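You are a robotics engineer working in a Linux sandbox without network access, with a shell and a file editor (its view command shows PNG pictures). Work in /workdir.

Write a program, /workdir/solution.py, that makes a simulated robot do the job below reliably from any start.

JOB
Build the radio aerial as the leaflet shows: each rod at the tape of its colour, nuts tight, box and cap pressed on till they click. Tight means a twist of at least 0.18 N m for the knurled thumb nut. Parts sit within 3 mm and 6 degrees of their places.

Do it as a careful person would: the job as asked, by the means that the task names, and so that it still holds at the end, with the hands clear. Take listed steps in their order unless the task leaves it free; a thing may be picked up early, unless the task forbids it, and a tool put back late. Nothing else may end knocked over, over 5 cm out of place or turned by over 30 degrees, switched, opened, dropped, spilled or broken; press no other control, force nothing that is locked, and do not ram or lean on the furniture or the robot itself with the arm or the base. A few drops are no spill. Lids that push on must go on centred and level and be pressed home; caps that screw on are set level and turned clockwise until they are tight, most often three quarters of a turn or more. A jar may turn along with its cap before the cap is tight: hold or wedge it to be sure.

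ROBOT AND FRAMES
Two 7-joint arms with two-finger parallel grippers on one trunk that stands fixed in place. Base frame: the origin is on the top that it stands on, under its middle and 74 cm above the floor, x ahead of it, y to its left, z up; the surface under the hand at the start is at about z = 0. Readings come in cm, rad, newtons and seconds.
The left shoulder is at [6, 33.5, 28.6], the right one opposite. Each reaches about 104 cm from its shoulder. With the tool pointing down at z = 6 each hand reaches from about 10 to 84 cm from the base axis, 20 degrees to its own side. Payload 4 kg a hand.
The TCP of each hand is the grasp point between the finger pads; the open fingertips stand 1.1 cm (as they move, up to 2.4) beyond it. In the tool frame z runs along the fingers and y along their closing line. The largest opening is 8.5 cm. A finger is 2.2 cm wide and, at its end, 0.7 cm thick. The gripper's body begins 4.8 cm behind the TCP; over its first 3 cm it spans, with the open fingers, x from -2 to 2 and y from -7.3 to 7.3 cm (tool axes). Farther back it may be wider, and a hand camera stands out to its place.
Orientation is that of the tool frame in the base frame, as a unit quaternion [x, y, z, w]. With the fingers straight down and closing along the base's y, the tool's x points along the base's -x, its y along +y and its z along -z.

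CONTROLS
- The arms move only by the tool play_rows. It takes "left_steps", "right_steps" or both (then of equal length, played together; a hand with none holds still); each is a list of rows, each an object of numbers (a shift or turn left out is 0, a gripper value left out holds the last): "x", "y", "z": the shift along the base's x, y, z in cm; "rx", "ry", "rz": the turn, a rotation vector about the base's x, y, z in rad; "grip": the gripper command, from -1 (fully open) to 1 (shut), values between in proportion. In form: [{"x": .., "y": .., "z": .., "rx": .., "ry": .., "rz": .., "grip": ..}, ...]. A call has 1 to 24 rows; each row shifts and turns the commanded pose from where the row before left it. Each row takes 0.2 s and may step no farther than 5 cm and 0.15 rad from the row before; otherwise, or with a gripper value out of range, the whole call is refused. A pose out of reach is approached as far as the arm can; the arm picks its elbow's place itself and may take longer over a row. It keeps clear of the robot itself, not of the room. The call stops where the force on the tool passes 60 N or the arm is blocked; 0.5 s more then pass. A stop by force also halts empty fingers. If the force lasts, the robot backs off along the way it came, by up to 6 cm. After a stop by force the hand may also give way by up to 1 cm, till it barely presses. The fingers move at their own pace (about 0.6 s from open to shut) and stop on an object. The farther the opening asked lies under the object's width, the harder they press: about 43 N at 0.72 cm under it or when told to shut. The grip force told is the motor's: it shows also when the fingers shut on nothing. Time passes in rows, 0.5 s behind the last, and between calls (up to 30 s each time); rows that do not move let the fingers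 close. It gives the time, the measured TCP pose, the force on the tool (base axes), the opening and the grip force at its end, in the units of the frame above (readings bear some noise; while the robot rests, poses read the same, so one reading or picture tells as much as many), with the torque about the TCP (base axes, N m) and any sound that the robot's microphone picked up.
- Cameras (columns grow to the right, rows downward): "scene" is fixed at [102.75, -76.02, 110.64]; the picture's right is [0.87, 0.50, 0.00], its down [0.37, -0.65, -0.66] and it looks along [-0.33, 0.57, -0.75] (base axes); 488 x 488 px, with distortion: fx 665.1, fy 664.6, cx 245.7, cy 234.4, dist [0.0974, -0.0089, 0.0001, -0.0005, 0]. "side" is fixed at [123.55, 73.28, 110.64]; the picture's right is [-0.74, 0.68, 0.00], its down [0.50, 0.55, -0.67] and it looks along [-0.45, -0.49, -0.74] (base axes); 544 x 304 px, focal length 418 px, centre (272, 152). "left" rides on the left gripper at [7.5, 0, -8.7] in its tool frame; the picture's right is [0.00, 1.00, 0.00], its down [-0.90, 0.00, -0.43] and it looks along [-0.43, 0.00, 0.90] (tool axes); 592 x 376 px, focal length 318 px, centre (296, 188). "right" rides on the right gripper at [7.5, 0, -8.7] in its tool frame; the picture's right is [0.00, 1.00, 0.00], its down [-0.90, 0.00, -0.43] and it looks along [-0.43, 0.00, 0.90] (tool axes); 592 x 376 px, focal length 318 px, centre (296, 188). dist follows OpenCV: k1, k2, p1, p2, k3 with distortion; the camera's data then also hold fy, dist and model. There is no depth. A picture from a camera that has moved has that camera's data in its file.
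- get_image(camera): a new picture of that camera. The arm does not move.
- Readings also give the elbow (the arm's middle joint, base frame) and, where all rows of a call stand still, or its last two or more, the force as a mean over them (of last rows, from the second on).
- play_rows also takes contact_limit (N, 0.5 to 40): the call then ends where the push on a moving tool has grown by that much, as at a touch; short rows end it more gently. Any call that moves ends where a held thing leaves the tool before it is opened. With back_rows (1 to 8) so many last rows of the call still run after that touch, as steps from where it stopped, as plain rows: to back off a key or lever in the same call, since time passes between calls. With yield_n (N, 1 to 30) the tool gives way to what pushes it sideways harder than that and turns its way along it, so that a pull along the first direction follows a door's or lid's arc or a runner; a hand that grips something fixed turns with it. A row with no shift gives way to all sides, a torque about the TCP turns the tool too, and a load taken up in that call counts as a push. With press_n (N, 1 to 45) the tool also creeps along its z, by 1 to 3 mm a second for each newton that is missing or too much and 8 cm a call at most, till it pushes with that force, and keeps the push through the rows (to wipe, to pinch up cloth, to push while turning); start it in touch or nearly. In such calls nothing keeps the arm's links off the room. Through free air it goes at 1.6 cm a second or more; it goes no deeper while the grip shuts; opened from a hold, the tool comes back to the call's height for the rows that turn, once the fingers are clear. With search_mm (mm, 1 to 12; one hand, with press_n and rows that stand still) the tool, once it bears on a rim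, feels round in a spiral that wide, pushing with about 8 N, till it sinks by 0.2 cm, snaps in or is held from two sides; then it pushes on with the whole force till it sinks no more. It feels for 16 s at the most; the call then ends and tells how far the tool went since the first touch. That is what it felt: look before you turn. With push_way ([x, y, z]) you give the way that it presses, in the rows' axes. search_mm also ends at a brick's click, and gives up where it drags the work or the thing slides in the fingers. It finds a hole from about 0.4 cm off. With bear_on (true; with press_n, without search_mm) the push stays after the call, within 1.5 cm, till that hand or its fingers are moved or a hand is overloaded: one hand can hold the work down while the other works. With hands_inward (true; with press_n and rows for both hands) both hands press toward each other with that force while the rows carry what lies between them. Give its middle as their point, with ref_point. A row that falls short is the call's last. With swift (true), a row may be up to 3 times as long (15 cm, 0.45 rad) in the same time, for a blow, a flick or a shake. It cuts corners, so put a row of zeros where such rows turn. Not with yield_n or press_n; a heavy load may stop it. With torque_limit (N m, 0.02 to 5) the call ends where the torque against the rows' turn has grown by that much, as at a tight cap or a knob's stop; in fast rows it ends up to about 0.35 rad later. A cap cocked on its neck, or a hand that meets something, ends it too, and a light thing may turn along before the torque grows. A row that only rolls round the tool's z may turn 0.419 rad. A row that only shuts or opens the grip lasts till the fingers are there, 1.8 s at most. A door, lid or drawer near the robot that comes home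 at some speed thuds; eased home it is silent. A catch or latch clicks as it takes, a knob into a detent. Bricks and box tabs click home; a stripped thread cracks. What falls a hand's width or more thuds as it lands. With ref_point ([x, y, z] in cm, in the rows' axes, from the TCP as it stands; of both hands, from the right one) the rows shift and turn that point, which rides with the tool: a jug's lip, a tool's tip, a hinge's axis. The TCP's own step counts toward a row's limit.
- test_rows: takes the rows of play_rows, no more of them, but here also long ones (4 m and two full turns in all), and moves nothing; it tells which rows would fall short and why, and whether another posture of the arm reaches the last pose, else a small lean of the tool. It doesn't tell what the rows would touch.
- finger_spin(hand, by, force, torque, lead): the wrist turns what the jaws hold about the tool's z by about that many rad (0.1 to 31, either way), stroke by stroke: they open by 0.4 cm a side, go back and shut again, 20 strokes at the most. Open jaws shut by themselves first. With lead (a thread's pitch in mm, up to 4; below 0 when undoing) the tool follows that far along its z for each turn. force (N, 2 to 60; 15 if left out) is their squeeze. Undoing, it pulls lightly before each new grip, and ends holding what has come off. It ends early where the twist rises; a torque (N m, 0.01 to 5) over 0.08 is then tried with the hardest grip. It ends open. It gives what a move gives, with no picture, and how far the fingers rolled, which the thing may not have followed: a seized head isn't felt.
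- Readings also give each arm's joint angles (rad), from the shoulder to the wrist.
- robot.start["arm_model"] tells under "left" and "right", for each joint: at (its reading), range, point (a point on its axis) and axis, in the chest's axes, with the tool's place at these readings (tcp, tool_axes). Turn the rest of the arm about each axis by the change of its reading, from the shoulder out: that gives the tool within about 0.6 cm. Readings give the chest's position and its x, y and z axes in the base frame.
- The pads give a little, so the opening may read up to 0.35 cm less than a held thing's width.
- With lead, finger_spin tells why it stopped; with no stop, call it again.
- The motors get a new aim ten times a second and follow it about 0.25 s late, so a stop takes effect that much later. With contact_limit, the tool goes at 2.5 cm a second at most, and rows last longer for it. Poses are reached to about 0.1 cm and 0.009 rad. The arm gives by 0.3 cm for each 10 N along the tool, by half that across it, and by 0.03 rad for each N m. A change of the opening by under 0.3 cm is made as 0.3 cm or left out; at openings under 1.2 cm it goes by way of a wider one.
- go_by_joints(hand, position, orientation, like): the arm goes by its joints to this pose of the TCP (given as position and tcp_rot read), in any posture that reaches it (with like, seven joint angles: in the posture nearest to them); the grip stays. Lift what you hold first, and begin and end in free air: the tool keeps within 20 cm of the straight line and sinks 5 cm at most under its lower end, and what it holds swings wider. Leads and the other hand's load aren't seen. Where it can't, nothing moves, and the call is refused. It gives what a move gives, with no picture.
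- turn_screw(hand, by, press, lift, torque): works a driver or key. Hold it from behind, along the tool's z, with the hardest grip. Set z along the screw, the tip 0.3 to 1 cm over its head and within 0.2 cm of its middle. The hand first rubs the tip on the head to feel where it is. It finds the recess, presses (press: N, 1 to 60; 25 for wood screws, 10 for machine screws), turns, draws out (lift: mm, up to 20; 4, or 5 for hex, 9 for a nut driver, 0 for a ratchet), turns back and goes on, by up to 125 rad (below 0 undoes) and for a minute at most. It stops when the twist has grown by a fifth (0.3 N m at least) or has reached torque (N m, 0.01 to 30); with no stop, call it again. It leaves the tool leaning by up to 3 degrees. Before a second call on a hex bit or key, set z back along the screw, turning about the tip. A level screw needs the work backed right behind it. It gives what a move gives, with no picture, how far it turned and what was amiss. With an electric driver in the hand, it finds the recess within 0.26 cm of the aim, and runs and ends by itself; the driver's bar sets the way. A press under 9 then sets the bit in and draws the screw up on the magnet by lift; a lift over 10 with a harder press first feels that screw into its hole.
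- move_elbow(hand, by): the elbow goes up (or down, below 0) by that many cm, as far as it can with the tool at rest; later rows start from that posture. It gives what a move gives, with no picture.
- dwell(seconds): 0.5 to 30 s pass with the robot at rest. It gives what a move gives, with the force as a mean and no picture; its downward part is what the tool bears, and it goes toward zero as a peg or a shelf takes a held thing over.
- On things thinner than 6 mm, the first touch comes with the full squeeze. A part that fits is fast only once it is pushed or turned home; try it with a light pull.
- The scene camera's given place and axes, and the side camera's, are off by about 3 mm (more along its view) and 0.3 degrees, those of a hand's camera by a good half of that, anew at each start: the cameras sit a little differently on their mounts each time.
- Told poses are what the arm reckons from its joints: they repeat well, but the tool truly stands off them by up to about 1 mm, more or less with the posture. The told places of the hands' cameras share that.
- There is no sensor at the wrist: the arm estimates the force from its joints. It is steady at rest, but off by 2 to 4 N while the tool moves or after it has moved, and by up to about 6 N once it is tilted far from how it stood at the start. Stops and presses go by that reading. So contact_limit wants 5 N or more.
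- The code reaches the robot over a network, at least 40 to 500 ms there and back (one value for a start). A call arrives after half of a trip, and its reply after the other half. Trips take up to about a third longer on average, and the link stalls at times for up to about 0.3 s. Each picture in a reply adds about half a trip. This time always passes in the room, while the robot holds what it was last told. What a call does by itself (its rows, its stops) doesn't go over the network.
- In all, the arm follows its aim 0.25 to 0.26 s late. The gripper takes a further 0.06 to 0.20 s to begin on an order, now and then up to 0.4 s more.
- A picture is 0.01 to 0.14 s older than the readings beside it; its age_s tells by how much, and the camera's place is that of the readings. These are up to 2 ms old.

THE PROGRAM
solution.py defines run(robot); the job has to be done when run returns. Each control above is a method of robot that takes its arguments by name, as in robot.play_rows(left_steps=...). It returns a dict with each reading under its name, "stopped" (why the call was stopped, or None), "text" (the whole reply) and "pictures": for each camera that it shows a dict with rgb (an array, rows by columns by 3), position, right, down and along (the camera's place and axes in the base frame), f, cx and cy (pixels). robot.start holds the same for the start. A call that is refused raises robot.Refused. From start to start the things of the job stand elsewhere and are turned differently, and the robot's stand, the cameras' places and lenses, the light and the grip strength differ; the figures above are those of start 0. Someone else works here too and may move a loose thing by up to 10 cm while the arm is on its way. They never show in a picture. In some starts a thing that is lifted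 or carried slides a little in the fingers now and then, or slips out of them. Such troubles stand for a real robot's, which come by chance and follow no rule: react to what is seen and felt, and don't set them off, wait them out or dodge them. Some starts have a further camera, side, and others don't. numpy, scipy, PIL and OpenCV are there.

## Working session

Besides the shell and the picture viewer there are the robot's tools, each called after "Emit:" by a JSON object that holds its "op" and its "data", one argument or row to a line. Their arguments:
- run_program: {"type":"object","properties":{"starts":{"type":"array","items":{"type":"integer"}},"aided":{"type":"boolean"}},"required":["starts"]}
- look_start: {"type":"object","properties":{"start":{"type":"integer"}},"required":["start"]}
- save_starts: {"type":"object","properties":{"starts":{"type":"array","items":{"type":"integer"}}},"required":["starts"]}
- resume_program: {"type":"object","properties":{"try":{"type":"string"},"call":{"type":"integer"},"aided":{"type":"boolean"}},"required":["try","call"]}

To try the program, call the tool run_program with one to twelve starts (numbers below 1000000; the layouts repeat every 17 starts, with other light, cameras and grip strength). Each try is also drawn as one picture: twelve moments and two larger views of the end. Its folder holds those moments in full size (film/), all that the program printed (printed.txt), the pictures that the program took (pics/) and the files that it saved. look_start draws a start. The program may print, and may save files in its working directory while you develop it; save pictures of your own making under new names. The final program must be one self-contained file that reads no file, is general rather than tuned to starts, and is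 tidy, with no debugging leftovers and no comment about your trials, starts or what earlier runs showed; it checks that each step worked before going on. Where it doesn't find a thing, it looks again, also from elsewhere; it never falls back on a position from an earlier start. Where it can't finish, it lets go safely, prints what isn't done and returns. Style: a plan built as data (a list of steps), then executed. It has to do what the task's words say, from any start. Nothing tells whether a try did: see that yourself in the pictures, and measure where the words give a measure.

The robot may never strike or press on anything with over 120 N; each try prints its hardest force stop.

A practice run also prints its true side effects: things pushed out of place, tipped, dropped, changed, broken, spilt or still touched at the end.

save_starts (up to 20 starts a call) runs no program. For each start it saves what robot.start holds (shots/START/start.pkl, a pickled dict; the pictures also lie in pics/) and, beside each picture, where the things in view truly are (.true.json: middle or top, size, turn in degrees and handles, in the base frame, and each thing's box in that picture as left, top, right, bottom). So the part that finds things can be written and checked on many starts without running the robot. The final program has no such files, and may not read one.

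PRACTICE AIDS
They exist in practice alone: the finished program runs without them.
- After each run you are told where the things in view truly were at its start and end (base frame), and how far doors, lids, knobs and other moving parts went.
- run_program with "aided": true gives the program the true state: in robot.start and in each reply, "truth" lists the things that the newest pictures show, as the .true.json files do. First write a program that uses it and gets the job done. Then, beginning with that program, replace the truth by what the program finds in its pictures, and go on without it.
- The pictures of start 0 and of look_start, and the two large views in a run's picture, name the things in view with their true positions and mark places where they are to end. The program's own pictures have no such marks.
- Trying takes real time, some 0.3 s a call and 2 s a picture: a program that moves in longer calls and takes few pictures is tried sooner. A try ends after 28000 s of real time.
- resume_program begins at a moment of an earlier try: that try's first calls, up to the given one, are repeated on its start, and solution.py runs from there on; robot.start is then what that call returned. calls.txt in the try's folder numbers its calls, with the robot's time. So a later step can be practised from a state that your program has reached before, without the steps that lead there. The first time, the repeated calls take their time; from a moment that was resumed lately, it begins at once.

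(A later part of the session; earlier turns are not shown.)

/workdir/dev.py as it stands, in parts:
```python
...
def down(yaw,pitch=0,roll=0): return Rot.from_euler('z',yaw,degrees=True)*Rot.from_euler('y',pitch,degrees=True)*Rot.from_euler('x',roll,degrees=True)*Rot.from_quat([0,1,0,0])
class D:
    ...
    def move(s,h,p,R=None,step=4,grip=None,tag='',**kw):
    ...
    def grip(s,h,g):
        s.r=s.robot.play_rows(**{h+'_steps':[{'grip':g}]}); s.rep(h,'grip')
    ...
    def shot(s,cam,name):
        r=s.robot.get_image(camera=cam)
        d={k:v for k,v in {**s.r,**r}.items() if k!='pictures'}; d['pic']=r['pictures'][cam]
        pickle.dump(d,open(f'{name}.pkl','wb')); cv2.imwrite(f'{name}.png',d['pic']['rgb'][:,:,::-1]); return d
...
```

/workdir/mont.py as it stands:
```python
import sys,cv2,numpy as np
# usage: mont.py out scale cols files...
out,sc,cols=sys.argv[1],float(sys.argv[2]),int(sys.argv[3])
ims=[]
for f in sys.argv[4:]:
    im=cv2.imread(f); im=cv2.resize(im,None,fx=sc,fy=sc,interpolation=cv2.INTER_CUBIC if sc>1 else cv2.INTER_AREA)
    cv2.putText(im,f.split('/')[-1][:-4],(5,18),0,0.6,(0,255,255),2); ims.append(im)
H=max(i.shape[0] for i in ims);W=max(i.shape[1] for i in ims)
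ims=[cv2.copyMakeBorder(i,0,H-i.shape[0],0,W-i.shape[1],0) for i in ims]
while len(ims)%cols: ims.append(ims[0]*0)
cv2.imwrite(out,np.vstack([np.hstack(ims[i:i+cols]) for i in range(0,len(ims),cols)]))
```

Emit:
{"op": "run_program", "data": {
  "starts": [0],
  "aided": true
}}

```text
start 0: the program ran to its end; ended at 126 s after 78 calls; force stops 0; side effects: none; picture: runs/004_start0/film.png
truly, at the start (base frame, cm): rod saddle middle [72.6, -8.0, 2.0], turned -23.0 degrees; red-tipped rod middle [58.0, 43.0, 2.6], turned 90.0 degrees; rod saddle middle [59.2, -35.3, 1.6], turned -174.0 degrees; yellow-tipped rod middle [58.0, 33.4, 2.6], turned 90.0 degrees; rod saddle middle [73.6, -21.3, 2.0], turned 15.0 degrees; green-tipped rod middle [58.0, 47.8, 2.6], turned 90.0 degrees; rod saddle middle [45.1, 5.9, 2.0], turned -22.0 degrees; blue-tipped rod middle [58.0, 38.2, 2.6], turned 90.0 degrees; knurled thumb nut middle [66.8, -23.4, 1.6], turned 2.0 degrees; knurled thumb nut middle [57.6, -24.3, 1.6], turned 46.0 degrees; knurled thumb nut middle [52.2, -25.2, 1.6], turned -89.0 degrees; knurled thumb nut middle [30.8, -21.2, 0.7], turned -47.0 degrees; feed box middle [53.0, -31.5, 3.4], turned 90.0 degrees; weather cap middle [60.3, -30.0, 1.9], turned -145.0 degrees; aerial leaflet middle [31.1, 15.6, 13.3], turned 89.0 degrees; aerial boom middle [58.0, 8.0, 5.3], turned 90.0 degrees
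truly, at the end (base frame, cm): rod saddle middle [72.6, -8.0, 2.0], turned -23.0 degrees; red-tipped rod middle [58.0, 43.0, 2.6], turned 90.0 degrees; rod saddle middle [59.2, -35.3, 1.6], turned -174.0 degrees; yellow-tipped rod middle [58.0, 33.4, 2.6], turned 90.0 degrees; rod saddle middle [73.6, -21.3, 2.0], turned 15.0 degrees; green-tipped rod middle [58.0, 47.8, 2.6], turned 90.0 degrees; rod saddle middle [45.1, 5.9, 2.0], turned -22.0 degrees; blue-tipped rod middle [58.0, 38.2, 2.6], turned 90.0 degrees; knurled thumb nut middle [66.8, -23.4, 1.6], turned 2.0 degrees; knurled thumb nut middle [57.6, -24.3, 1.6], turned 46.0 degrees; knurled thumb nut middle [52.2, -25.2, 1.6], turned -89.0 degrees; knurled thumb nut middle [30.8, -21.2, 0.7], turned -47.0 degrees; feed box middle [53.0, -31.5, 3.4], turned 90.0 degrees; weather cap middle [60.3, -30.0, 1.9], turned -145.0 degrees; aerial boom middle [58.0, 8.0, 5.3], turned 90.0 degrees; aerial board middle [58.0, 8.0, 2.1], turned 90.0 degrees
18] F [1.4, 0.0, 0.5] T [0.24, 0.09, -0.04] w 8.52 0.2 q [0.0, 1.147, -0.414, 0.728, 0.264, 1.74, 2.869]  
move  t 90.5 [60.2, 24.49, 17.95] [0.001, 0.976, -0.002, -0.216] F [1.6, 0.6, -0.1] T [0.31, 0.07, -0.07] w 8.52 0.1 q [0.014, 1.086, -0.422, 0.614, 0.255, 1.908, 2.875]  
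move  t 93.7 [58.06, 24.89, 10.91] [0.708, -0.706, 0.002, 0.003] F [2.5, 0.9, -0.4] T [-0.02, 0.61, -0.15] w 8.52 0.0 q [0.126, 0.71, -0.038, 1.497, 0.023, 0.934, 1.401]  
move  t 95.4 [58.03, 24.91, 18.1] [-0.707, 0.708, -0.003, -0.002] F [0.9, 1.0, 0.0] T [-0.14, 0.06, -0.05] w 8.52 0.2 q [0.119, 0.62, -0.051, 1.408, 0.026, 1.114, 1.401]  
move  t 98.7 [59.58, 24.5, 10.74] [0.976, 0.002, -0.216, 0.0] F [0.9, 1.2, -0.1] T [0.09, 0.16, 0.05] w 8.52 0.1 q [0.227, 1.091, 0.307, 0.798, -0.284, 1.721, -0.003]  
move  t 102.6 [58.05, 24.48, 17.92] [-0.705, 0.709, 0.001, 0.001] F [0.4, 2.1, 1.1] T [-0.15, -0.02, -0.24] w 8.52 0.0 q [0.138, 0.625, -0.04, 1.403, 0.03, 1.115, 1.393]  
move  t 103.6 [58.07, 24.5, 18.01] [-0.706, 0.708, 0.002, 0.001] F [0.6, -0.2, -0.7] T [0.16, -0.01, -0.25] w 8.52 0.0 q [0.138, 0.625, -0.04, 1.401, 0.03, 1.119, 1.391]  
move  t 107.6 [58.37, 38.21, 7.21] [-0.001, 1.0, 0.002, 0.0] F [1.2, 0.4, -0.8] T [0.11, 0.14, -0.41] w 8.52 0.1 q [-0.361, 0.82, -0.454, 1.52, 0.426, 0.901, 2.904]  
move  t 110.3 [58.35, 38.23, 17.88] [-0.001, 1.0, 0.002, -0.001] F [0.1, 0.6, 0.8] T [0.1, -0.12, -0.03] w 8.52 0.1 q [-0.428, 0.7, -0.586, 1.395, 0.401, 1.168, 2.93]  
move  t 112.0 [60.2, 38.16, 6.54] [-0.001, 0.976, -0.003, -0.217] F [1.3, -0.7, 1.0] T [0.45, 0.22, -0.26] w 8.52 0.1 q [-0.234, 1.19, -0.483, 0.791, 0.415, 1.674, 3.023]  
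move  t 113.9 [60.19, 38.15, 18.0] [0.0, 0.977, -0.003, -0.214] F [1.5, 1.7, 0.5] T [0.1, 0.32, -0.13] w 8.52 0.1 q [-0.213, 1.079, -0.497, 0.649, 0.394, 1.908, 3.056]  
move  t 117.2 [58.04, 38.48, 7.06] [-0.706, 0.708, 0.001, -0.002] F [0.3, -0.5, 0.8] T [0.01, 0.16, -0.24] w 8.52 0.0 q [-0.206, 0.773, -0.164, 1.536, 0.15, 0.85, 1.56]  
move  t 119.1 [58.08, 38.5, 18.08] [-0.706, 0.708, -0.001, -0.003] F [1.7, 0.9, -0.4] T [0.0, 0.28, -0.22] w 8.52 0.1 q [-0.229, 0.628, -0.199, 1.408, 0.124, 1.121, 1.585]  
move  t 122.4 [59.5, 38.27, 6.72] [0.976, 0.0, -0.217, -0.001] F [0.9, 2.1, 2.0] T [-0.05, 0.02, 0.1] w 8.52 0.0 q [0.002, 1.119, 0.23, 0.86, -0.143, 1.611, 0.173]  
move  t 126.1 [58.04, 38.11, 18.04] [-0.705, 0.709, 0.002, -0.001] F [0.6, 0.4, 0.3] T [0.05, 0.02, -0.24] w 8.52 0.1 q [-0.213, 0.627, -0.194, 1.412, 0.127, 1.119, 1.576]
```

```bash
cd /workdir; cat > crop.py <<'E'
import sys,cv2,numpy as np
# usage: crop.py out scale cols cx cy half files...
out,sc,cols,cx,cy,hf=sys.argv[1],float(sys.argv[2]),*map(int,sys.argv[3:7])
ims=[]
for f in sys.argv[7:]:
    im=cv2.imread(f); im=cv2.copyMakeBorder(im,hf,hf,hf,hf,0)[cy:cy+2*hf,cx:cx+2*hf]
    if 'sad' in f: im=(255*(im/255.)**0.6).astype(np.uint8)
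    im=cv2.resize(im,None,fx=sc,fy=sc,interpolation=cv2.INTER_CUBIC)
    cv2.putText(im,f.split('/')[-1][:-4],(5,18),0,0.6,(0,255,255),2); ims.append(im)
while len(ims)%cols: ims.append(ims[0]*0)
cv2.imwrite(out,np.vstack([np.hstack(ims[i:i+cols]) for i in range(0,len(ims),cols)]))
E
P=runs/004_start0; python3 crop.py view/a.png 2.6 4 296 204 80 $P/sad?.png $P/box?.png $P/nut?.png;  python3 crop.py view/b.png 2.6 4 296 204 80 $P/pin?.png $P/stud?.png $P/rod?.png
```

```text
(no output)
```

View /workdir/view/a.png

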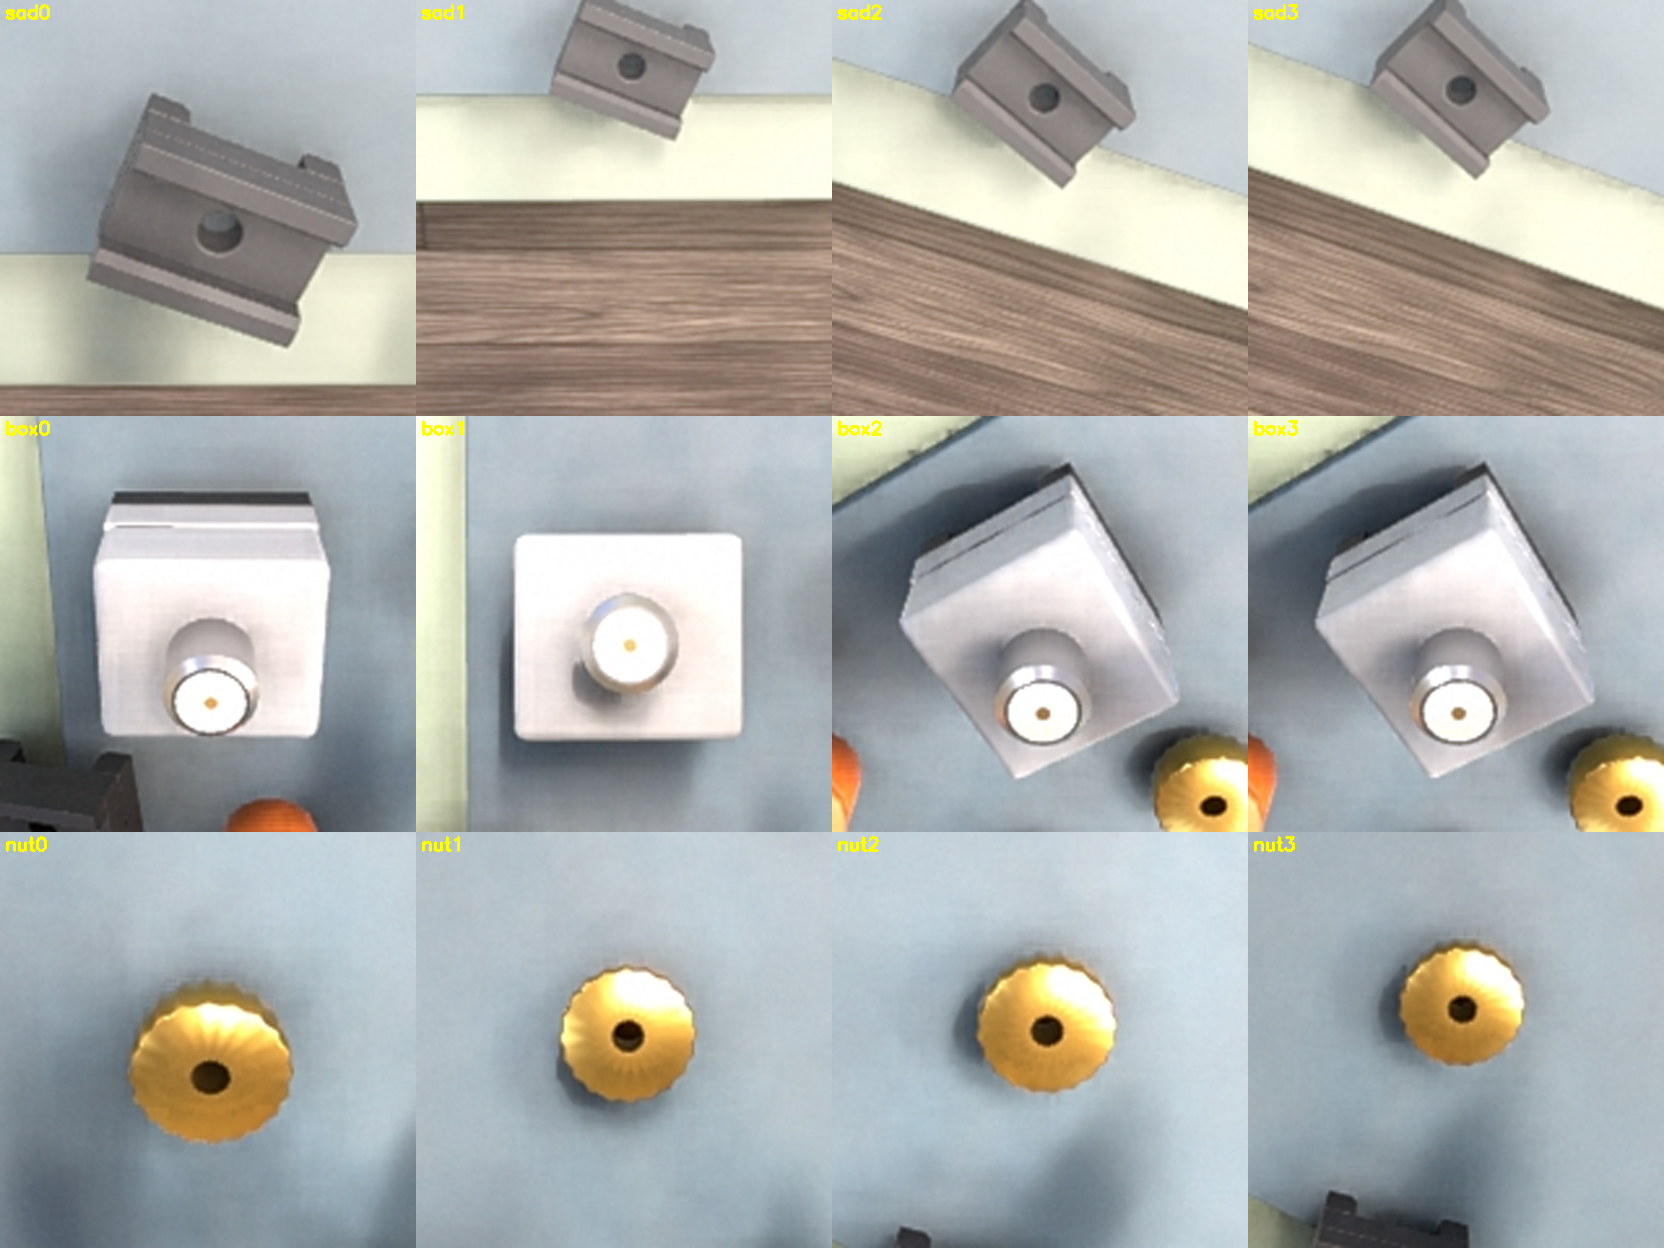

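View /workdir/view/b.png

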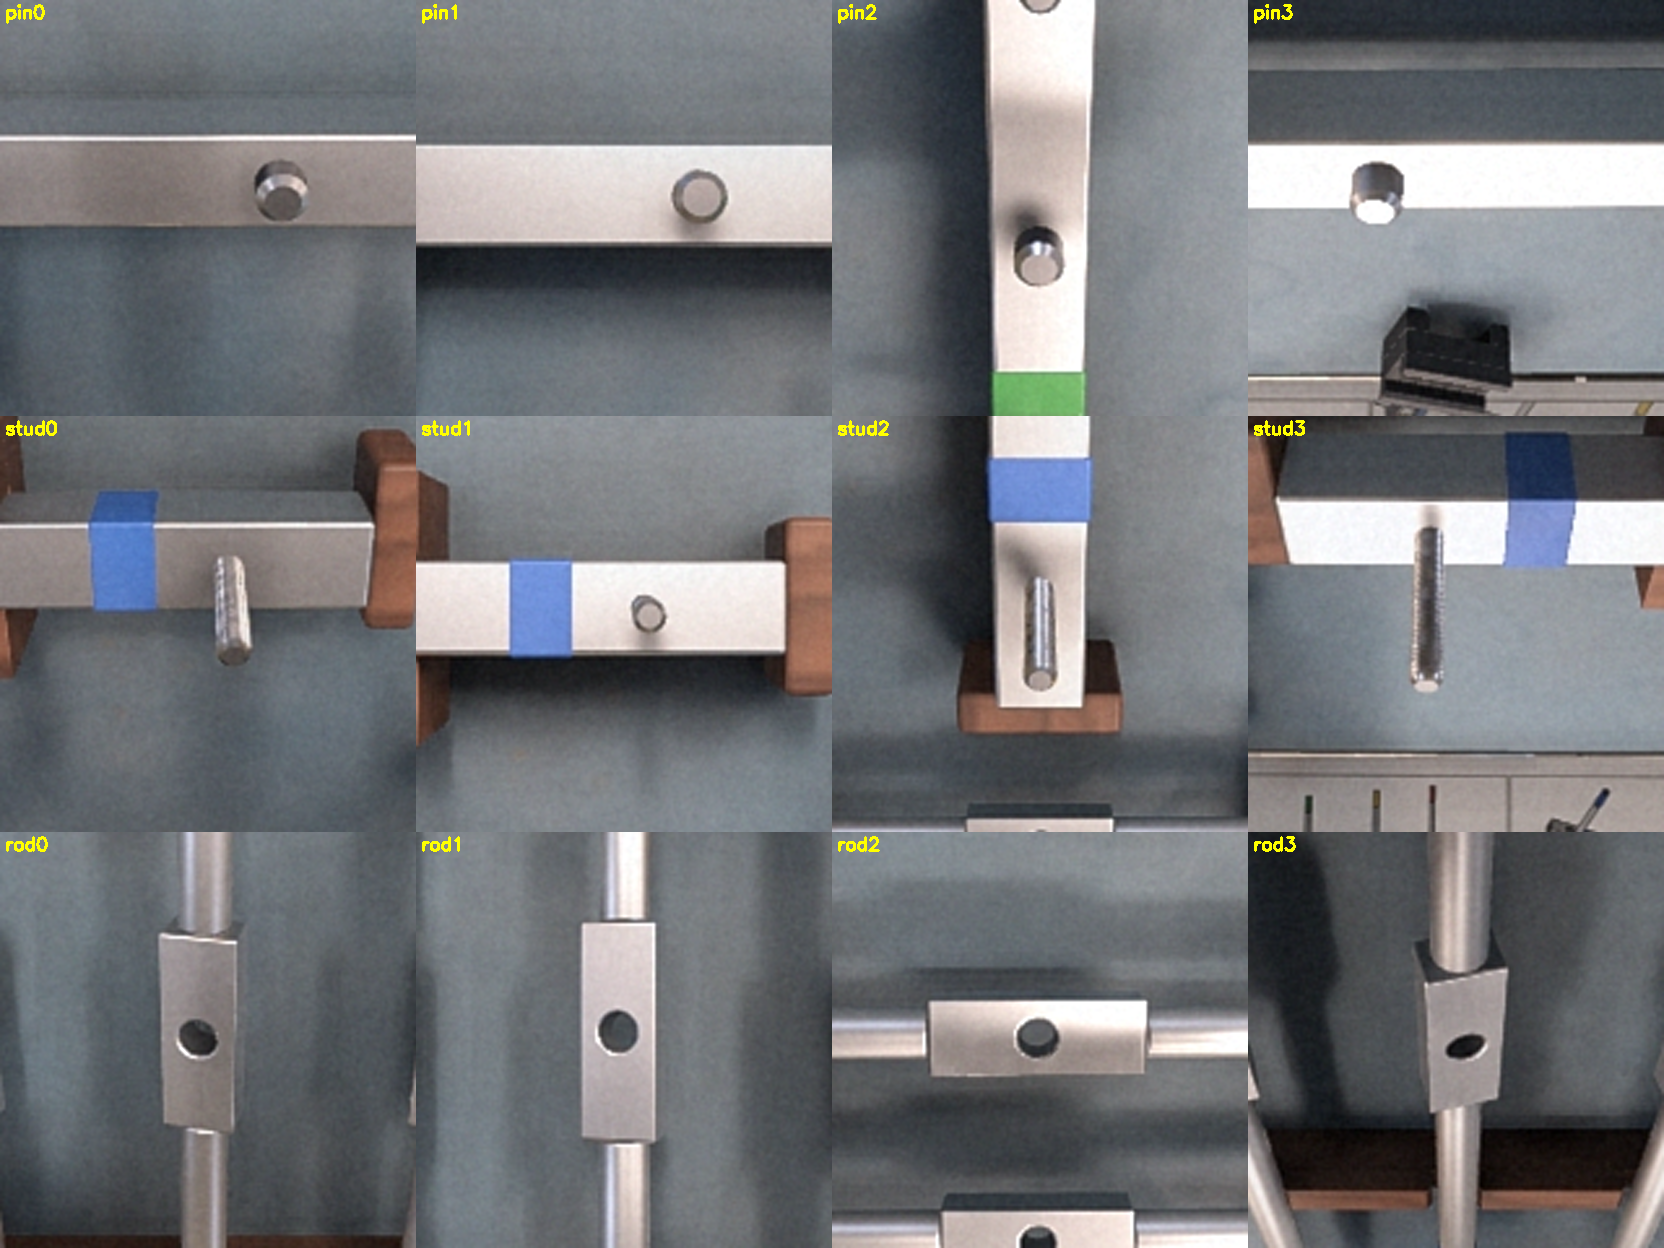

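```bash
cd /workdir; python3 - <<'E'
s=open('dev.py').read()
s+='''    def aimR(s,h,target,dist,R,v=0.0):
        ray=np.array([-0.43,0,0.9])+v*np.array([-0.9,0,-0.43]); ray/=np.linalg.norm(ray)
        pt=np.array([7.5,0,-8.7])+dist*ray
        s.move(h,np.array(target)-R.apply(pt),R)
def g(w): return float(np.clip(1-2*w/8.5,-1,1))
'''
open('dev.py','w').write(s)
E
cat > solution.py <<'E'
import sys; sys.path.insert(0,'/workdir')
from dev import *
def run(robot):
    d=D(robot)
    d.move('left',[55,25,32])
    S=np.array([56,-6,24.])
    def show(name):
        d.shot('right',name+'_own')
        d.move('right',S,down(0))
        d.aimR('left',S+[0,0,-1.5],15,down(0,0,-85)); d.shot('left',name+'0')
        d.move('right',S,down(-90)); d.shot('left',name+'1')
        d.move('right',S,down(-45)); d.shot('left',name+'2')
        d.move('left',[55,20,28])
        d.move('right',S,down(0,0,60))
        d.aimR('left',S+[0,1,-0.7],15,down(0,0,-100)); d.shot('left',name+'3')
        d.move('left',[55,20,28])
        d.move('right',S,down(0))
    for name,t,yaw,w,ztip in [('sad',[73.6,-21.3],-75,4.5,2.2),('nut',[66.8,-23.4],0,4.5,1.6),('box',[53,-31.5],-90,5.0,3.2),('cap',[60.3,-30],-90,4,2.0)]:
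        d.move('right',t+[12],down(yaw),grip=g(w))
        d.move('right',t+[ztip+2.3],down(yaw))
        d.grip('right',1)
        d.move('right',t+[14],down(yaw))
        show(name)
        d.move('right',t+[14],down(yaw)); d.move('right',t+[ztip+2.35],down(yaw)); d.grip('right',g(w)); d.move('right',t+[14],down(yaw))
    d.move('right',S,down(-90)); d.aimR('left',S+[0,0,3],22,down(0,0,-90))
    for w in (8.5,6,4,2.7,1.4,0):
        d.grip('right',g(w)); d.shot('left',f'fing{w}'); d.shot('right',f'own{w}')
    d.grip('right',-1)
    d.move('left',[55,25,30]); d.move('right',S,down(0)); d.aimR('left',S+[0,0,10],35,down(0,0,-90)); d.shot('left','hand0')
    d.move('right',S,down(-90)); d.shot('left','hand1')
E
```

```text
(no output)
```

Emit:
{"op": "run_program", "data": {
  "starts": [0],
  "aided": true
}}

```text
start 0: the program ran to its end; ended at 196 s after 116 calls; force stops 0; side effects: none; picture: runs/005_start0/film.png
truly, at the start (base frame, cm): rod saddle middle [72.6, -8.0, 2.0], turned -23.0 degrees; red-tipped rod middle [58.0, 43.0, 2.6], turned 90.0 degrees; rod saddle middle [59.2, -35.3, 1.6], turned -174.0 degrees; yellow-tipped rod middle [58.0, 33.4, 2.6], turned 90.0 degrees; rod saddle middle [73.6, -21.3, 2.0], turned 15.0 degrees; green-tipped rod middle [58.0, 47.8, 2.6], turned 90.0 degrees; rod saddle middle [45.1, 5.9, 2.0], turned -22.0 degrees; blue-tipped rod middle [58.0, 38.2, 2.6], turned 90.0 degrees; knurled thumb nut middle [66.8, -23.4, 1.6], turned 2.0 degrees; knurled thumb nut middle [57.6, -24.3, 1.6], turned 46.0 degrees; knurled thumb nut middle [52.2, -25.2, 1.6], turned -89.0 degrees; knurled thumb nut middle [30.8, -21.2, 0.7], turned -47.0 degrees; feed box middle [53.0, -31.5, 3.4],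 turned 90.0 degrees; weather cap middle [60.3, -30.0, 1.9], turned -145.0 degrees; aerial leaflet middle [31.1, 15.6, 13.3], turned 89.0 degrees; aerial boom middle [58.0, 8.0, 5.3], turned 90.0 degrees
truly, at the end (base frame, cm): rod saddle middle [72.6, -8.0, 2.0], turned -23.0 degrees; red-tipped rod middle [58.0, 43.0, 2.6], turned 90.0 degrees; rod saddle middle [59.2, -35.3, 1.6], turned -174.0 degrees; yellow-tipped rod middle [58.0, 33.4, 2.6], turned 90.0 degrees; rod saddle middle [73.6, -21.4, 2.0], turned 15.0 degrees; green-tipped rod middle [58.0, 47.8, 2.6], turned 90.0 degrees; rod saddle middle [45.1, 5.9, 2.0], turned -22.0 degrees; blue-tipped rod middle [58.0, 38.2, 2.6], turned 90.0 degrees; knurled thumb nut middle [66.9, -23.5, 1.6], turned 3.0 degrees; knurled thumb nut middle [57.6, -24.3, 1.6], turned 46.0 degrees; knurled thumb nut middle [52.2, -25.2, 1.6], turned -89.0 degrees; knurled thumb nut middle [30.8, -21.2, 0.7], turned -47.0 degrees; feed box middle [53.0, -31.4, 3.4], turned 90.0 degrees; weather cap middle [60.3, -29.9, 1.9], turned -144.0 degrees; aerial boom middle [58.0, 8.0, 5.3], turned 90.0 degrees; aerial board middle [58.0, 8.0, 2.1], turned 90.0 degrees
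or arm so far: 58 N', 'stops so far: 4']
grip t 172.3 [56.05, -6.0, 23.92] [0.707, 0.707, 0.0, 0.0] F [-0.7, -0.4, 0.6] T [0.11, -0.15, -0.09] w 6.04 0.1 q [0.213, 0.747, -0.606, 1.098, 0.403, 1.408, 0.817]  
     ['hardest press of base, trunk or arm so far: 58 N', 'stops so far: 4']
grip t 174.8 [56.05, -5.99, 23.92] [0.707, 0.707, 0.0, 0.0] F [-0.9, -0.2, 0.7] T [0.1, -0.19, -0.11] w 4.05 0.1 q [0.213, 0.747, -0.606, 1.098, 0.403, 1.408, 0.817]  
     ['hardest press of base, trunk or arm so far: 58 N', 'stops so far: 4']
grip t 177.0 [56.05, -6.0, 23.91] [0.707, 0.707, 0.0, 0.0] F [-0.9, -0.3, 0.5] T [0.1, -0.17, -0.09] w 2.72 0.0 q [0.213, 0.747, -0.606, 1.098, 0.403, 1.408, 0.817]  
     ['hardest press of base, trunk or arm so far: 58 N', 'stops so far: 4']
grip t 179.5 [56.05, -6.0, 23.91] [0.707, 0.707, 0.0, 0.0] F [-1.0, -0.2, 0.5] T [0.1, -0.17, -0.1] w 1.45 0.1 q [0.213, 0.747, -0.606, 1.098, 0.403, 1.408, 0.817]  
     ['hardest press of base, trunk or arm so far: 58 N', 'stops so far: 4']
grip t 181.8 [56.05, -6.0, 23.91] [0.707, 0.707, 0.0, 0.0] F [-1.0, -0.3, 0.7] T [0.12, -0.18, -0.1] w 0.0 30.9 q [0.213, 0.747, -0.606, 1.098, 0.403, 1.408, 0.817]  
     ['hardest press of base, trunk or arm so far: 58 N', 'stops so far: 4']
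grip t 184.5 [56.05, -6.0, 23.9] [0.707, 0.707, 0.0, 0.0] F [-1.0, -0.3, 0.7] T [0.1, -0.17, -0.09] w 8.48 0.1 q [0.213, 0.747, -0.606, 1.098, 0.403, 1.407, 0.817]  
     ['hardest press of base, trunk or arm so far: 58 N', 'stops so far: 4']
move  t 186.5 [54.93, 25.02, 30.0] [0.001, -0.707, 0.708, -0.001] F [4.3, 0.1, -0.4] T [-0.38, 0.15, -0.57] w 8.52 0.1 q [-0.997, 1.763, -1.855, 1.487, 0.342, 1.148, 2.855]  
     ['hardest press of base, trunk or arm so far: 58 N', 'stops so far: 4']
move  t 189.7 [56.03, -6.02, 24.02] [0.0, 1.0, 0.0, 0.001] F [-0.7, -0.2, -1.2] T [-0.15, -0.17, 0.1] w 8.48 0.0 q [0.091, 0.843, -0.953, 1.093, 0.658, 1.494, 2.238]  
     ['hardest press of base, trunk or arm so far: 58 N', 'stops so far: 4']
move  t 191.2 [48.37, 16.91, 33.95] [-0.001, 0.709, -0.705, 0.001] F [4.2, 0.0, -0.7] T [-0.35, 0.15, -0.48] w 8.52 0.1 q [-1.005, 1.689, -1.852, 1.82, 0.347, 0.826, 2.723]  
     ['hardest press of base, trunk or arm so far: 58 N', 'stops so far: 4']
move  t 194.9 [56.0, -5.96, 24.04] [0.707, 0.707, -0.001, 0.0] F [-0.5, -0.9, 0.4] T [0.08, -0.05, 0.23] w 8.48 0.1 q [0.209, 0.75, -0.62, 1.093, 0.412, 1.415, 0.813]  
     ['hardest press of base, trunk or arm so far: 58 N', 'stops so far: 4']
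```

```bash
cd /workdir; P=runs/005_start0; grep -v "hardest press" $P/printed.txt | cut -c1-260 | grep -E "STOP|^grip|^ " | head -30; python3 crop.py view/a.png 2.2 4 296 200 95 $P/sad[0-3].png $P/box[0-3].png $P/nut[0-3].png $P/cap[0-3].png; python3 mont.py view/b.png 0.9 3 $P/*_own.png $P/hand?.png $P/fing*.png
```

```text
grip t 8.3 [73.67, -21.26, 4.51] [0.609, 0.793, -0.002, 0.0] F [-0.2, -0.4, 0.0] T [0.14, -0.09, -0.07] w 2.6 42.6 q [0.077, 1.197, -0.326, 0.695, 0.319, 1.286, 1.538]  
move  t 29.7 [56.22, 9.59, 25.11] [-0.002, -0.695, 0.719, -0.001] F [4.5, -0.1, 2.1] T [-0.06, 0.2, -0.46] w 8.52 0.0 q [-0.761, 1.871, -1.787, 1.604, 0.464, 0.81, 2.875] STOP stopped in row 5 (left hand): the arm was blocked (upper arm on something outside); 
grip t 40.1 [73.58, -21.37, 4.53] [0.608, 0.794, 0.0, -0.001] F [-0.5, -0.4, 0.3] T [0.05, -0.08, 0.06] w 4.49 0.1 q [0.042, 1.204, -0.442, 0.707, 0.428, 1.292, 1.499]  
grip t 47.1 [66.83, -23.37, 3.76] [0.002, 1.0, 0.0, 0.002] F [-1.2, 0.9, 3.1] T [-0.15, -0.08, 0.0] w 2.72 42.5 q [-0.136, 1.094, -0.677, 1.143, 0.672, 1.11, 2.583]  
move  t 67.7 [56.23, 9.6, 25.27] [-0.004, -0.695, 0.719, -0.001] F [4.0, 1.2, 0.7] T [-0.17, 0.21, -0.53] w 8.52 0.0 q [-0.77, 1.827, -1.728, 1.599, 0.361, 0.792, 2.96] STOP stopped in row 5 (left hand): the arm was blocked; the commanded pose is now the measu
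grip t 78.3 [66.93, -23.49, 3.89] [-0.003, 1.0, 0.001, -0.001] F [-1.5, -1.2, 0.6] T [0.08, -0.39, 0.01] w 4.49 0.1 q [-0.161, 1.119, -0.745, 1.126, 0.731, 1.15, 2.573]  
grip t 87.4 [53.03, -31.49, 5.67] [0.707, 0.707, -0.001, -0.002] F [-1.0, 0.4, 0.6] T [0.08, -0.2, -0.03] w 3.6 43.0 q [-0.241, 0.75, -0.421, 1.737, 0.417, 0.75, 1.18]  
move  t 111.0 [56.1, 9.13, 24.94] [-0.004, -0.692, 0.722, -0.001] F [4.9, 1.2, 0.2] T [-0.28, 0.13, -0.48] w 8.52 0.1 q [-0.766, 1.826, -1.709, 1.604, 0.337, 0.777, 2.99] STOP stopped in row 5 (left hand): the arm was blocked (upper arm on something outside); 
grip t 122.8 [52.94, -31.42, 5.52] [0.709, 0.705, -0.001, -0.001] F [-1.3, 0.8, 0.0] T [-0.2, -0.24, 0.17] w 4.96 0.1 q [-0.265, 0.761, -0.464, 1.742, 0.471, 0.752, 1.127]  
grip t 129.9 [60.31, -30.03, 4.34] [0.708, 0.707, -0.001, -0.001] F [-1.7, 0.0, 4.8] T [-0.13, -0.13, -0.09] w 2.4 42.7 q [-0.211, 0.906, -0.476, 1.463, 0.48, 0.894, 1.155]  
move  t 151.7 [56.47, 9.74, 25.34] [-0.006, -0.695, 0.719, -0.007] F [4.1, 0.7, 0.5] T [-0.27, 0.2, -0.54] w 8.52 0.2 q [-0.771, 1.826, -1.73, 1.595, 0.365, 0.792, 2.967] STOP stopped in row 5 (left hand): the arm was blocked (upper arm on something outside); 
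grip t 161.9 [60.32, -29.94, 4.4] [0.707, 0.708, 0.0, 0.001] F [-1.5, 0.5, 1.0] T [-0.21, -0.41, -0.04] w 3.96 0.1 q [-0.236, 0.915, -0.527, 1.466, 0.532, 0.904, 1.119]  
grip t 169.8 [56.05, -5.99, 23.92] [0.707, 0.707, 0.0, 0.0] F [-1.0, -0.3, 0.8] T [0.1, -0.2, -0.09] w 8.52 0.1 q [0.213, 0.747, -0.606, 1.098, 0.403, 1.408, 0.817]  
grip t 172.3 [56.05, -6.0, 23.92] [0.707, 0.707, 0.0, 0.0] F [-0.7, -0.4, 0.6] T [0.11, -0.15, -0.09] w 6.04 0.1 q [0.213, 0.747, -0.606, 1.098, 0.403, 1.408, 0.817]  
grip t 174.8 [56.05, -5.99, 23.92] [0.707, 0.707, 0.0, 0.0] F [-0.9, -0.2, 0.7] T [0.1, -0.19, -0.11] w 4.05 0.1 q [0.213, 0.747, -0.606, 1.098, 0.403, 1.408, 0.817]  
grip t 177.0 [56.05, -6.0, 23.91] [0.707, 0.707, 0.0, 0.0] F [-0.9, -0.3, 0.5] T [0.1, -0.17, -0.09] w 2.72 0.0 q [0.213, 0.747, -0.606, 1.098, 0.403, 1.408, 0.817]  
grip t 179.5 [56.05, -6.0, 23.91] [0.707, 0.707, 0.0, 0.0] F [-1.0, -0.2, 0.5] T [0.1, -0.17, -0.1] w 1.45 0.1 q [0.213, 0.747, -0.606, 1.098, 0.403, 1.408, 0.817]  
grip t 181.8 [56.05, -6.0, 23.91] [0.707, 0.707, 0.0, 0.0] F [-1.0, -0.3, 0.7] T [0.12, -0.18, -0.1] w 0.0 30.9 q [0.213, 0.747, -0.606, 1.098, 0.403, 1.408, 0.817]  
grip t 184.5 [56.05, -6.0, 23.9] [0.707, 0.707, 0.0, 0.0] F [-1.0, -0.3, 0.7] T [0.1, -0.17, -0.09] w 8.48 0.1 q [0.213, 0.747, -0.606, 1.098, 0.403, 1.407, 0.817]  
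```

View /workdir/view/a.png

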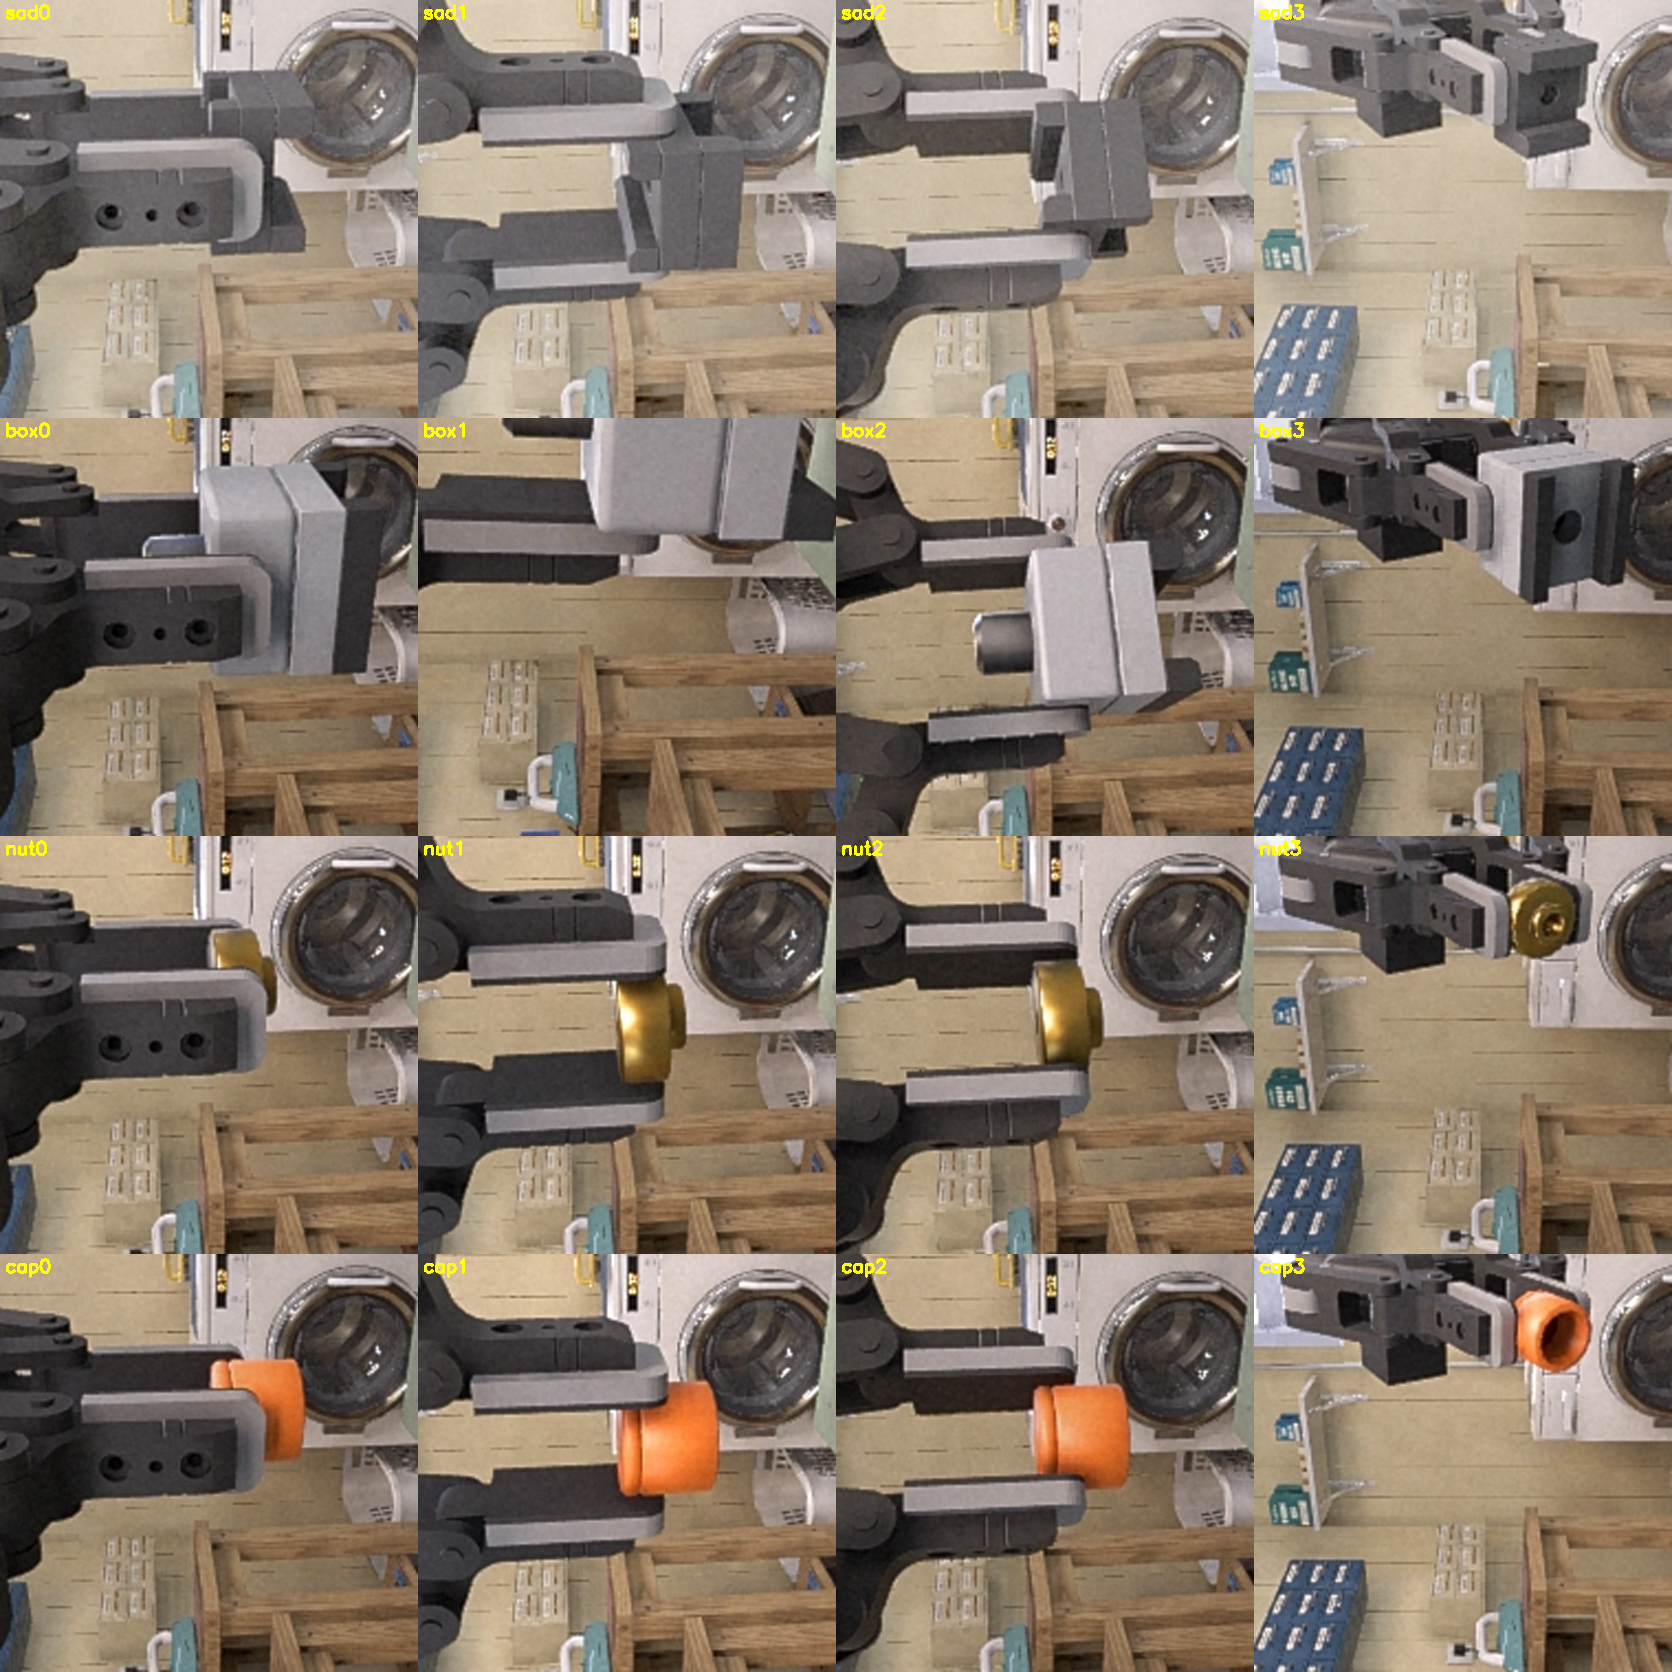

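View /workdir/view/b.png

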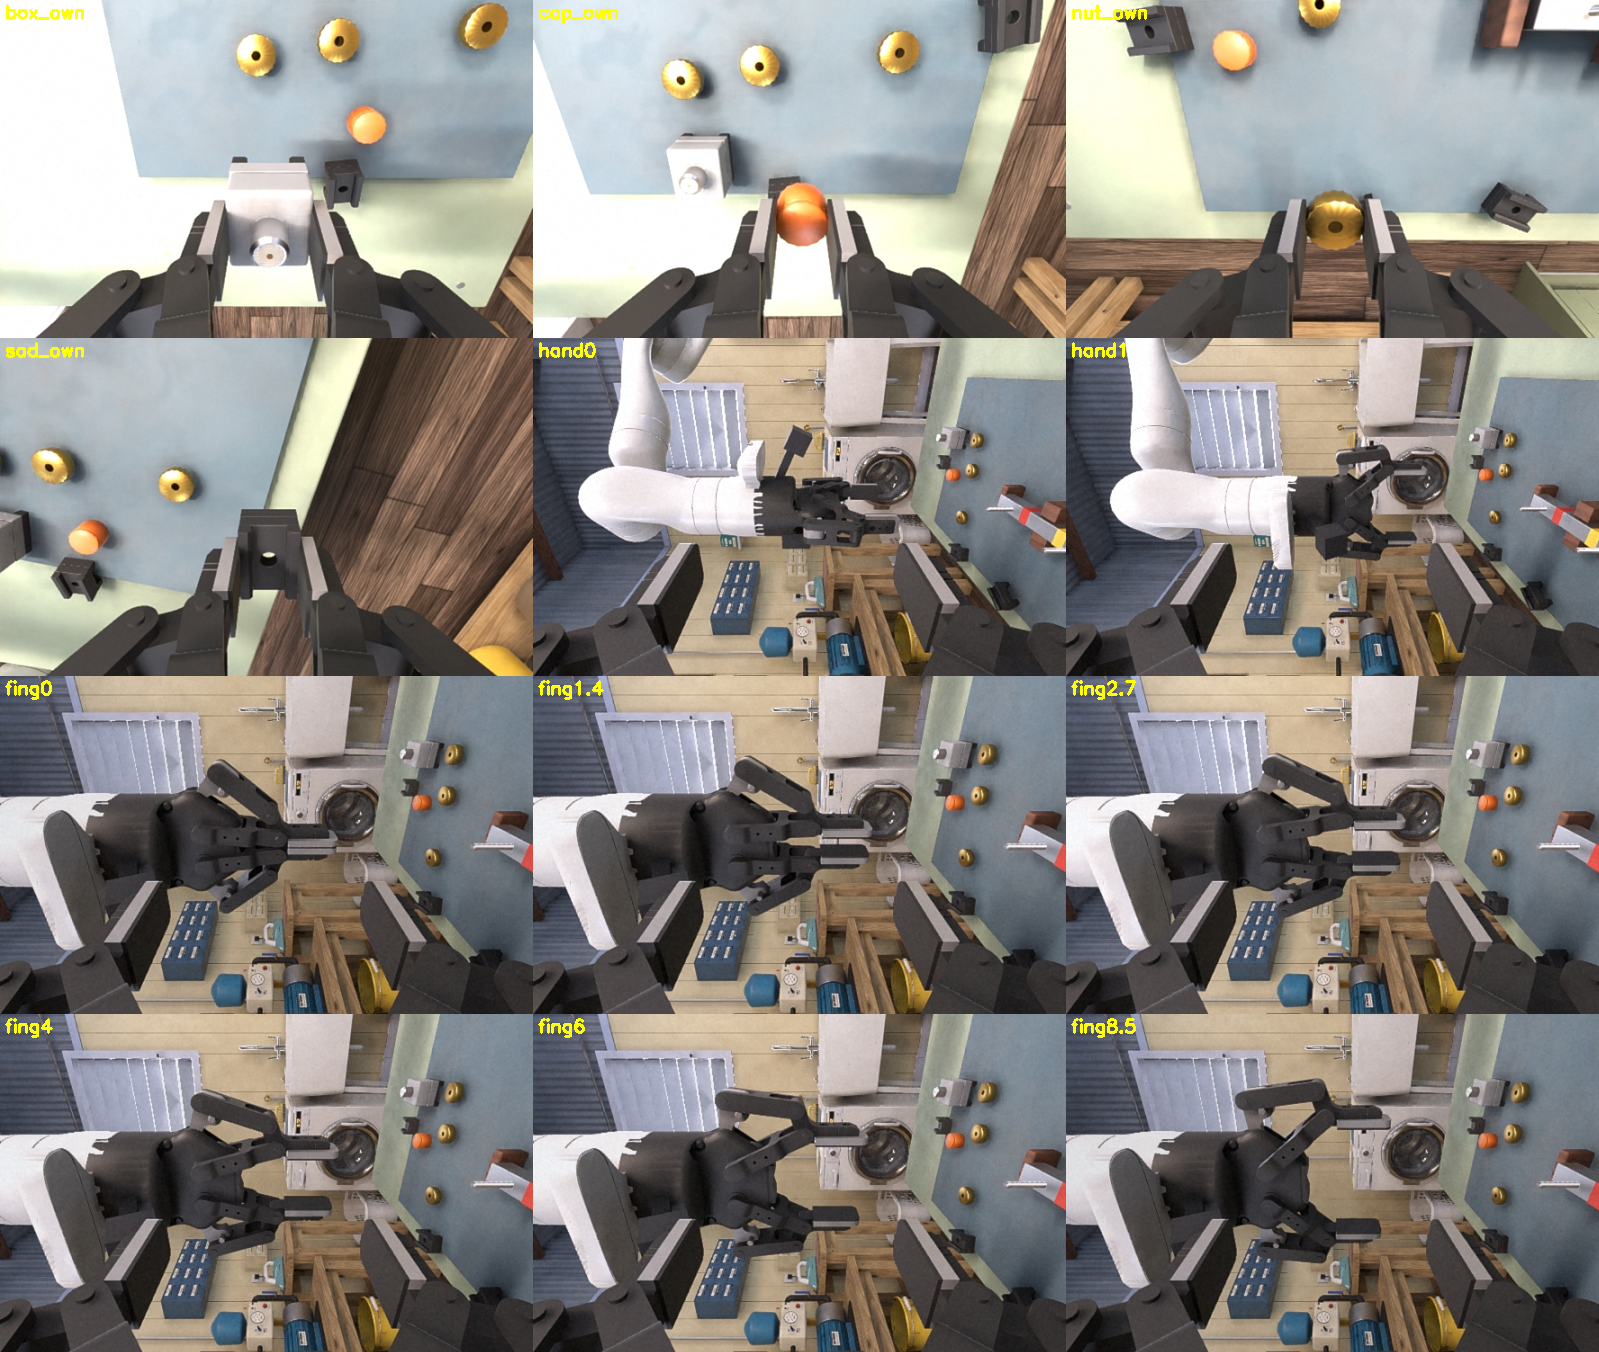

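```bash
cd /workdir; cat > ortho.py <<'E'
import pickle,numpy as np,cv2
from scipy.spatial.transform import Rotation as Rot
def proj(p,X):
    d=np.asarray(X)-p['position']; z=d@p['along']
    return np.stack([p['cx']+p['f']*(d@p['right'])/z,p['cy']+p['f']*(d@p['down'])/z],-1)
def ortho(p,o,e1,e2,a,b,s=100,grid=0.5,gam=1):
    o,e1,e2=map(np.array,(o,e1,e2))
    A,B=np.meshgrid(np.arange(a[0],a[1],1/s),np.arange(b[0],b[1],1/s))
    uv=proj(p,o+A[...,None]*e1+B[...,None]*e2).astype(np.float32)
    im=cv2.remap(p['rgb'][:,:,::-1].copy(),uv[...,0],uv[...,1],cv2.INTER_CUBIC)
    im=(255*(im/255.)**gam).astype(np.uint8)
    for x in np.arange(np.ceil(a[0]/grid)*grid,a[1],grid):
        for y in np.arange(np.ceil(b[0]/grid)*grid,b[1],grid):
            cv2.circle(im,(int(round((x-a[0])*s)),int(round((y-b[0])*s))),1,(0,0,255),-1)
        if abs(x-round(x))<1e-6: cv2.putText(im,f'{x:.0f}',(int((x-a[0])*s)-5,12),0,0.45,(0,255,255),1)
    for y in np.arange(np.ceil(b[0]),b[1]): cv2.putText(im,f'{y:.0f}',(0,int((y-b[0])*s)+5),0,0.45,(0,255,255),1)
    return im
def L(f): return pickle.load(open(f,'rb'))
E
python3 - <<'E'
from ortho import *
s=L('shots/0/start.pkl')['pictures']
a=ortho(s['left'],[58,8,4.5],[0,1,0],[1,0,0],(-22,22),(-3,3),40)
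b=ortho(s['right'],[58,8,4.5],[0,1,0],[1,0,0],(-22,22),(-3,3),40)
c=ortho(L('runs/004_start0/pin1.pkl')['pic'],[58,8,4.5],[0,1,0],[1,0,0],(-22,22),(-3,3),40)
d=ortho(L('runs/004_start0/stud1.pkl')['pic'],[58,8,4.5],[0,1,0],[1,0,0],(-22,22),(-3,3),40)
e=ortho(L('runs/004_start0/pin3.pkl')['pic'],[58,8,0],[0,1,0],[0,0,-1],(-22,22),(-9,-3),40)
f=ortho(L('runs/004_start0/stud3.pkl')['pic'],[58,8,0],[0,1,0],[0,0,-1],(-22,22),(-9,-3),40)
cv2.imwrite('view/a.png',np.vstack([a,b,c,d,e,f]))
E
```

```text
(no output)
```

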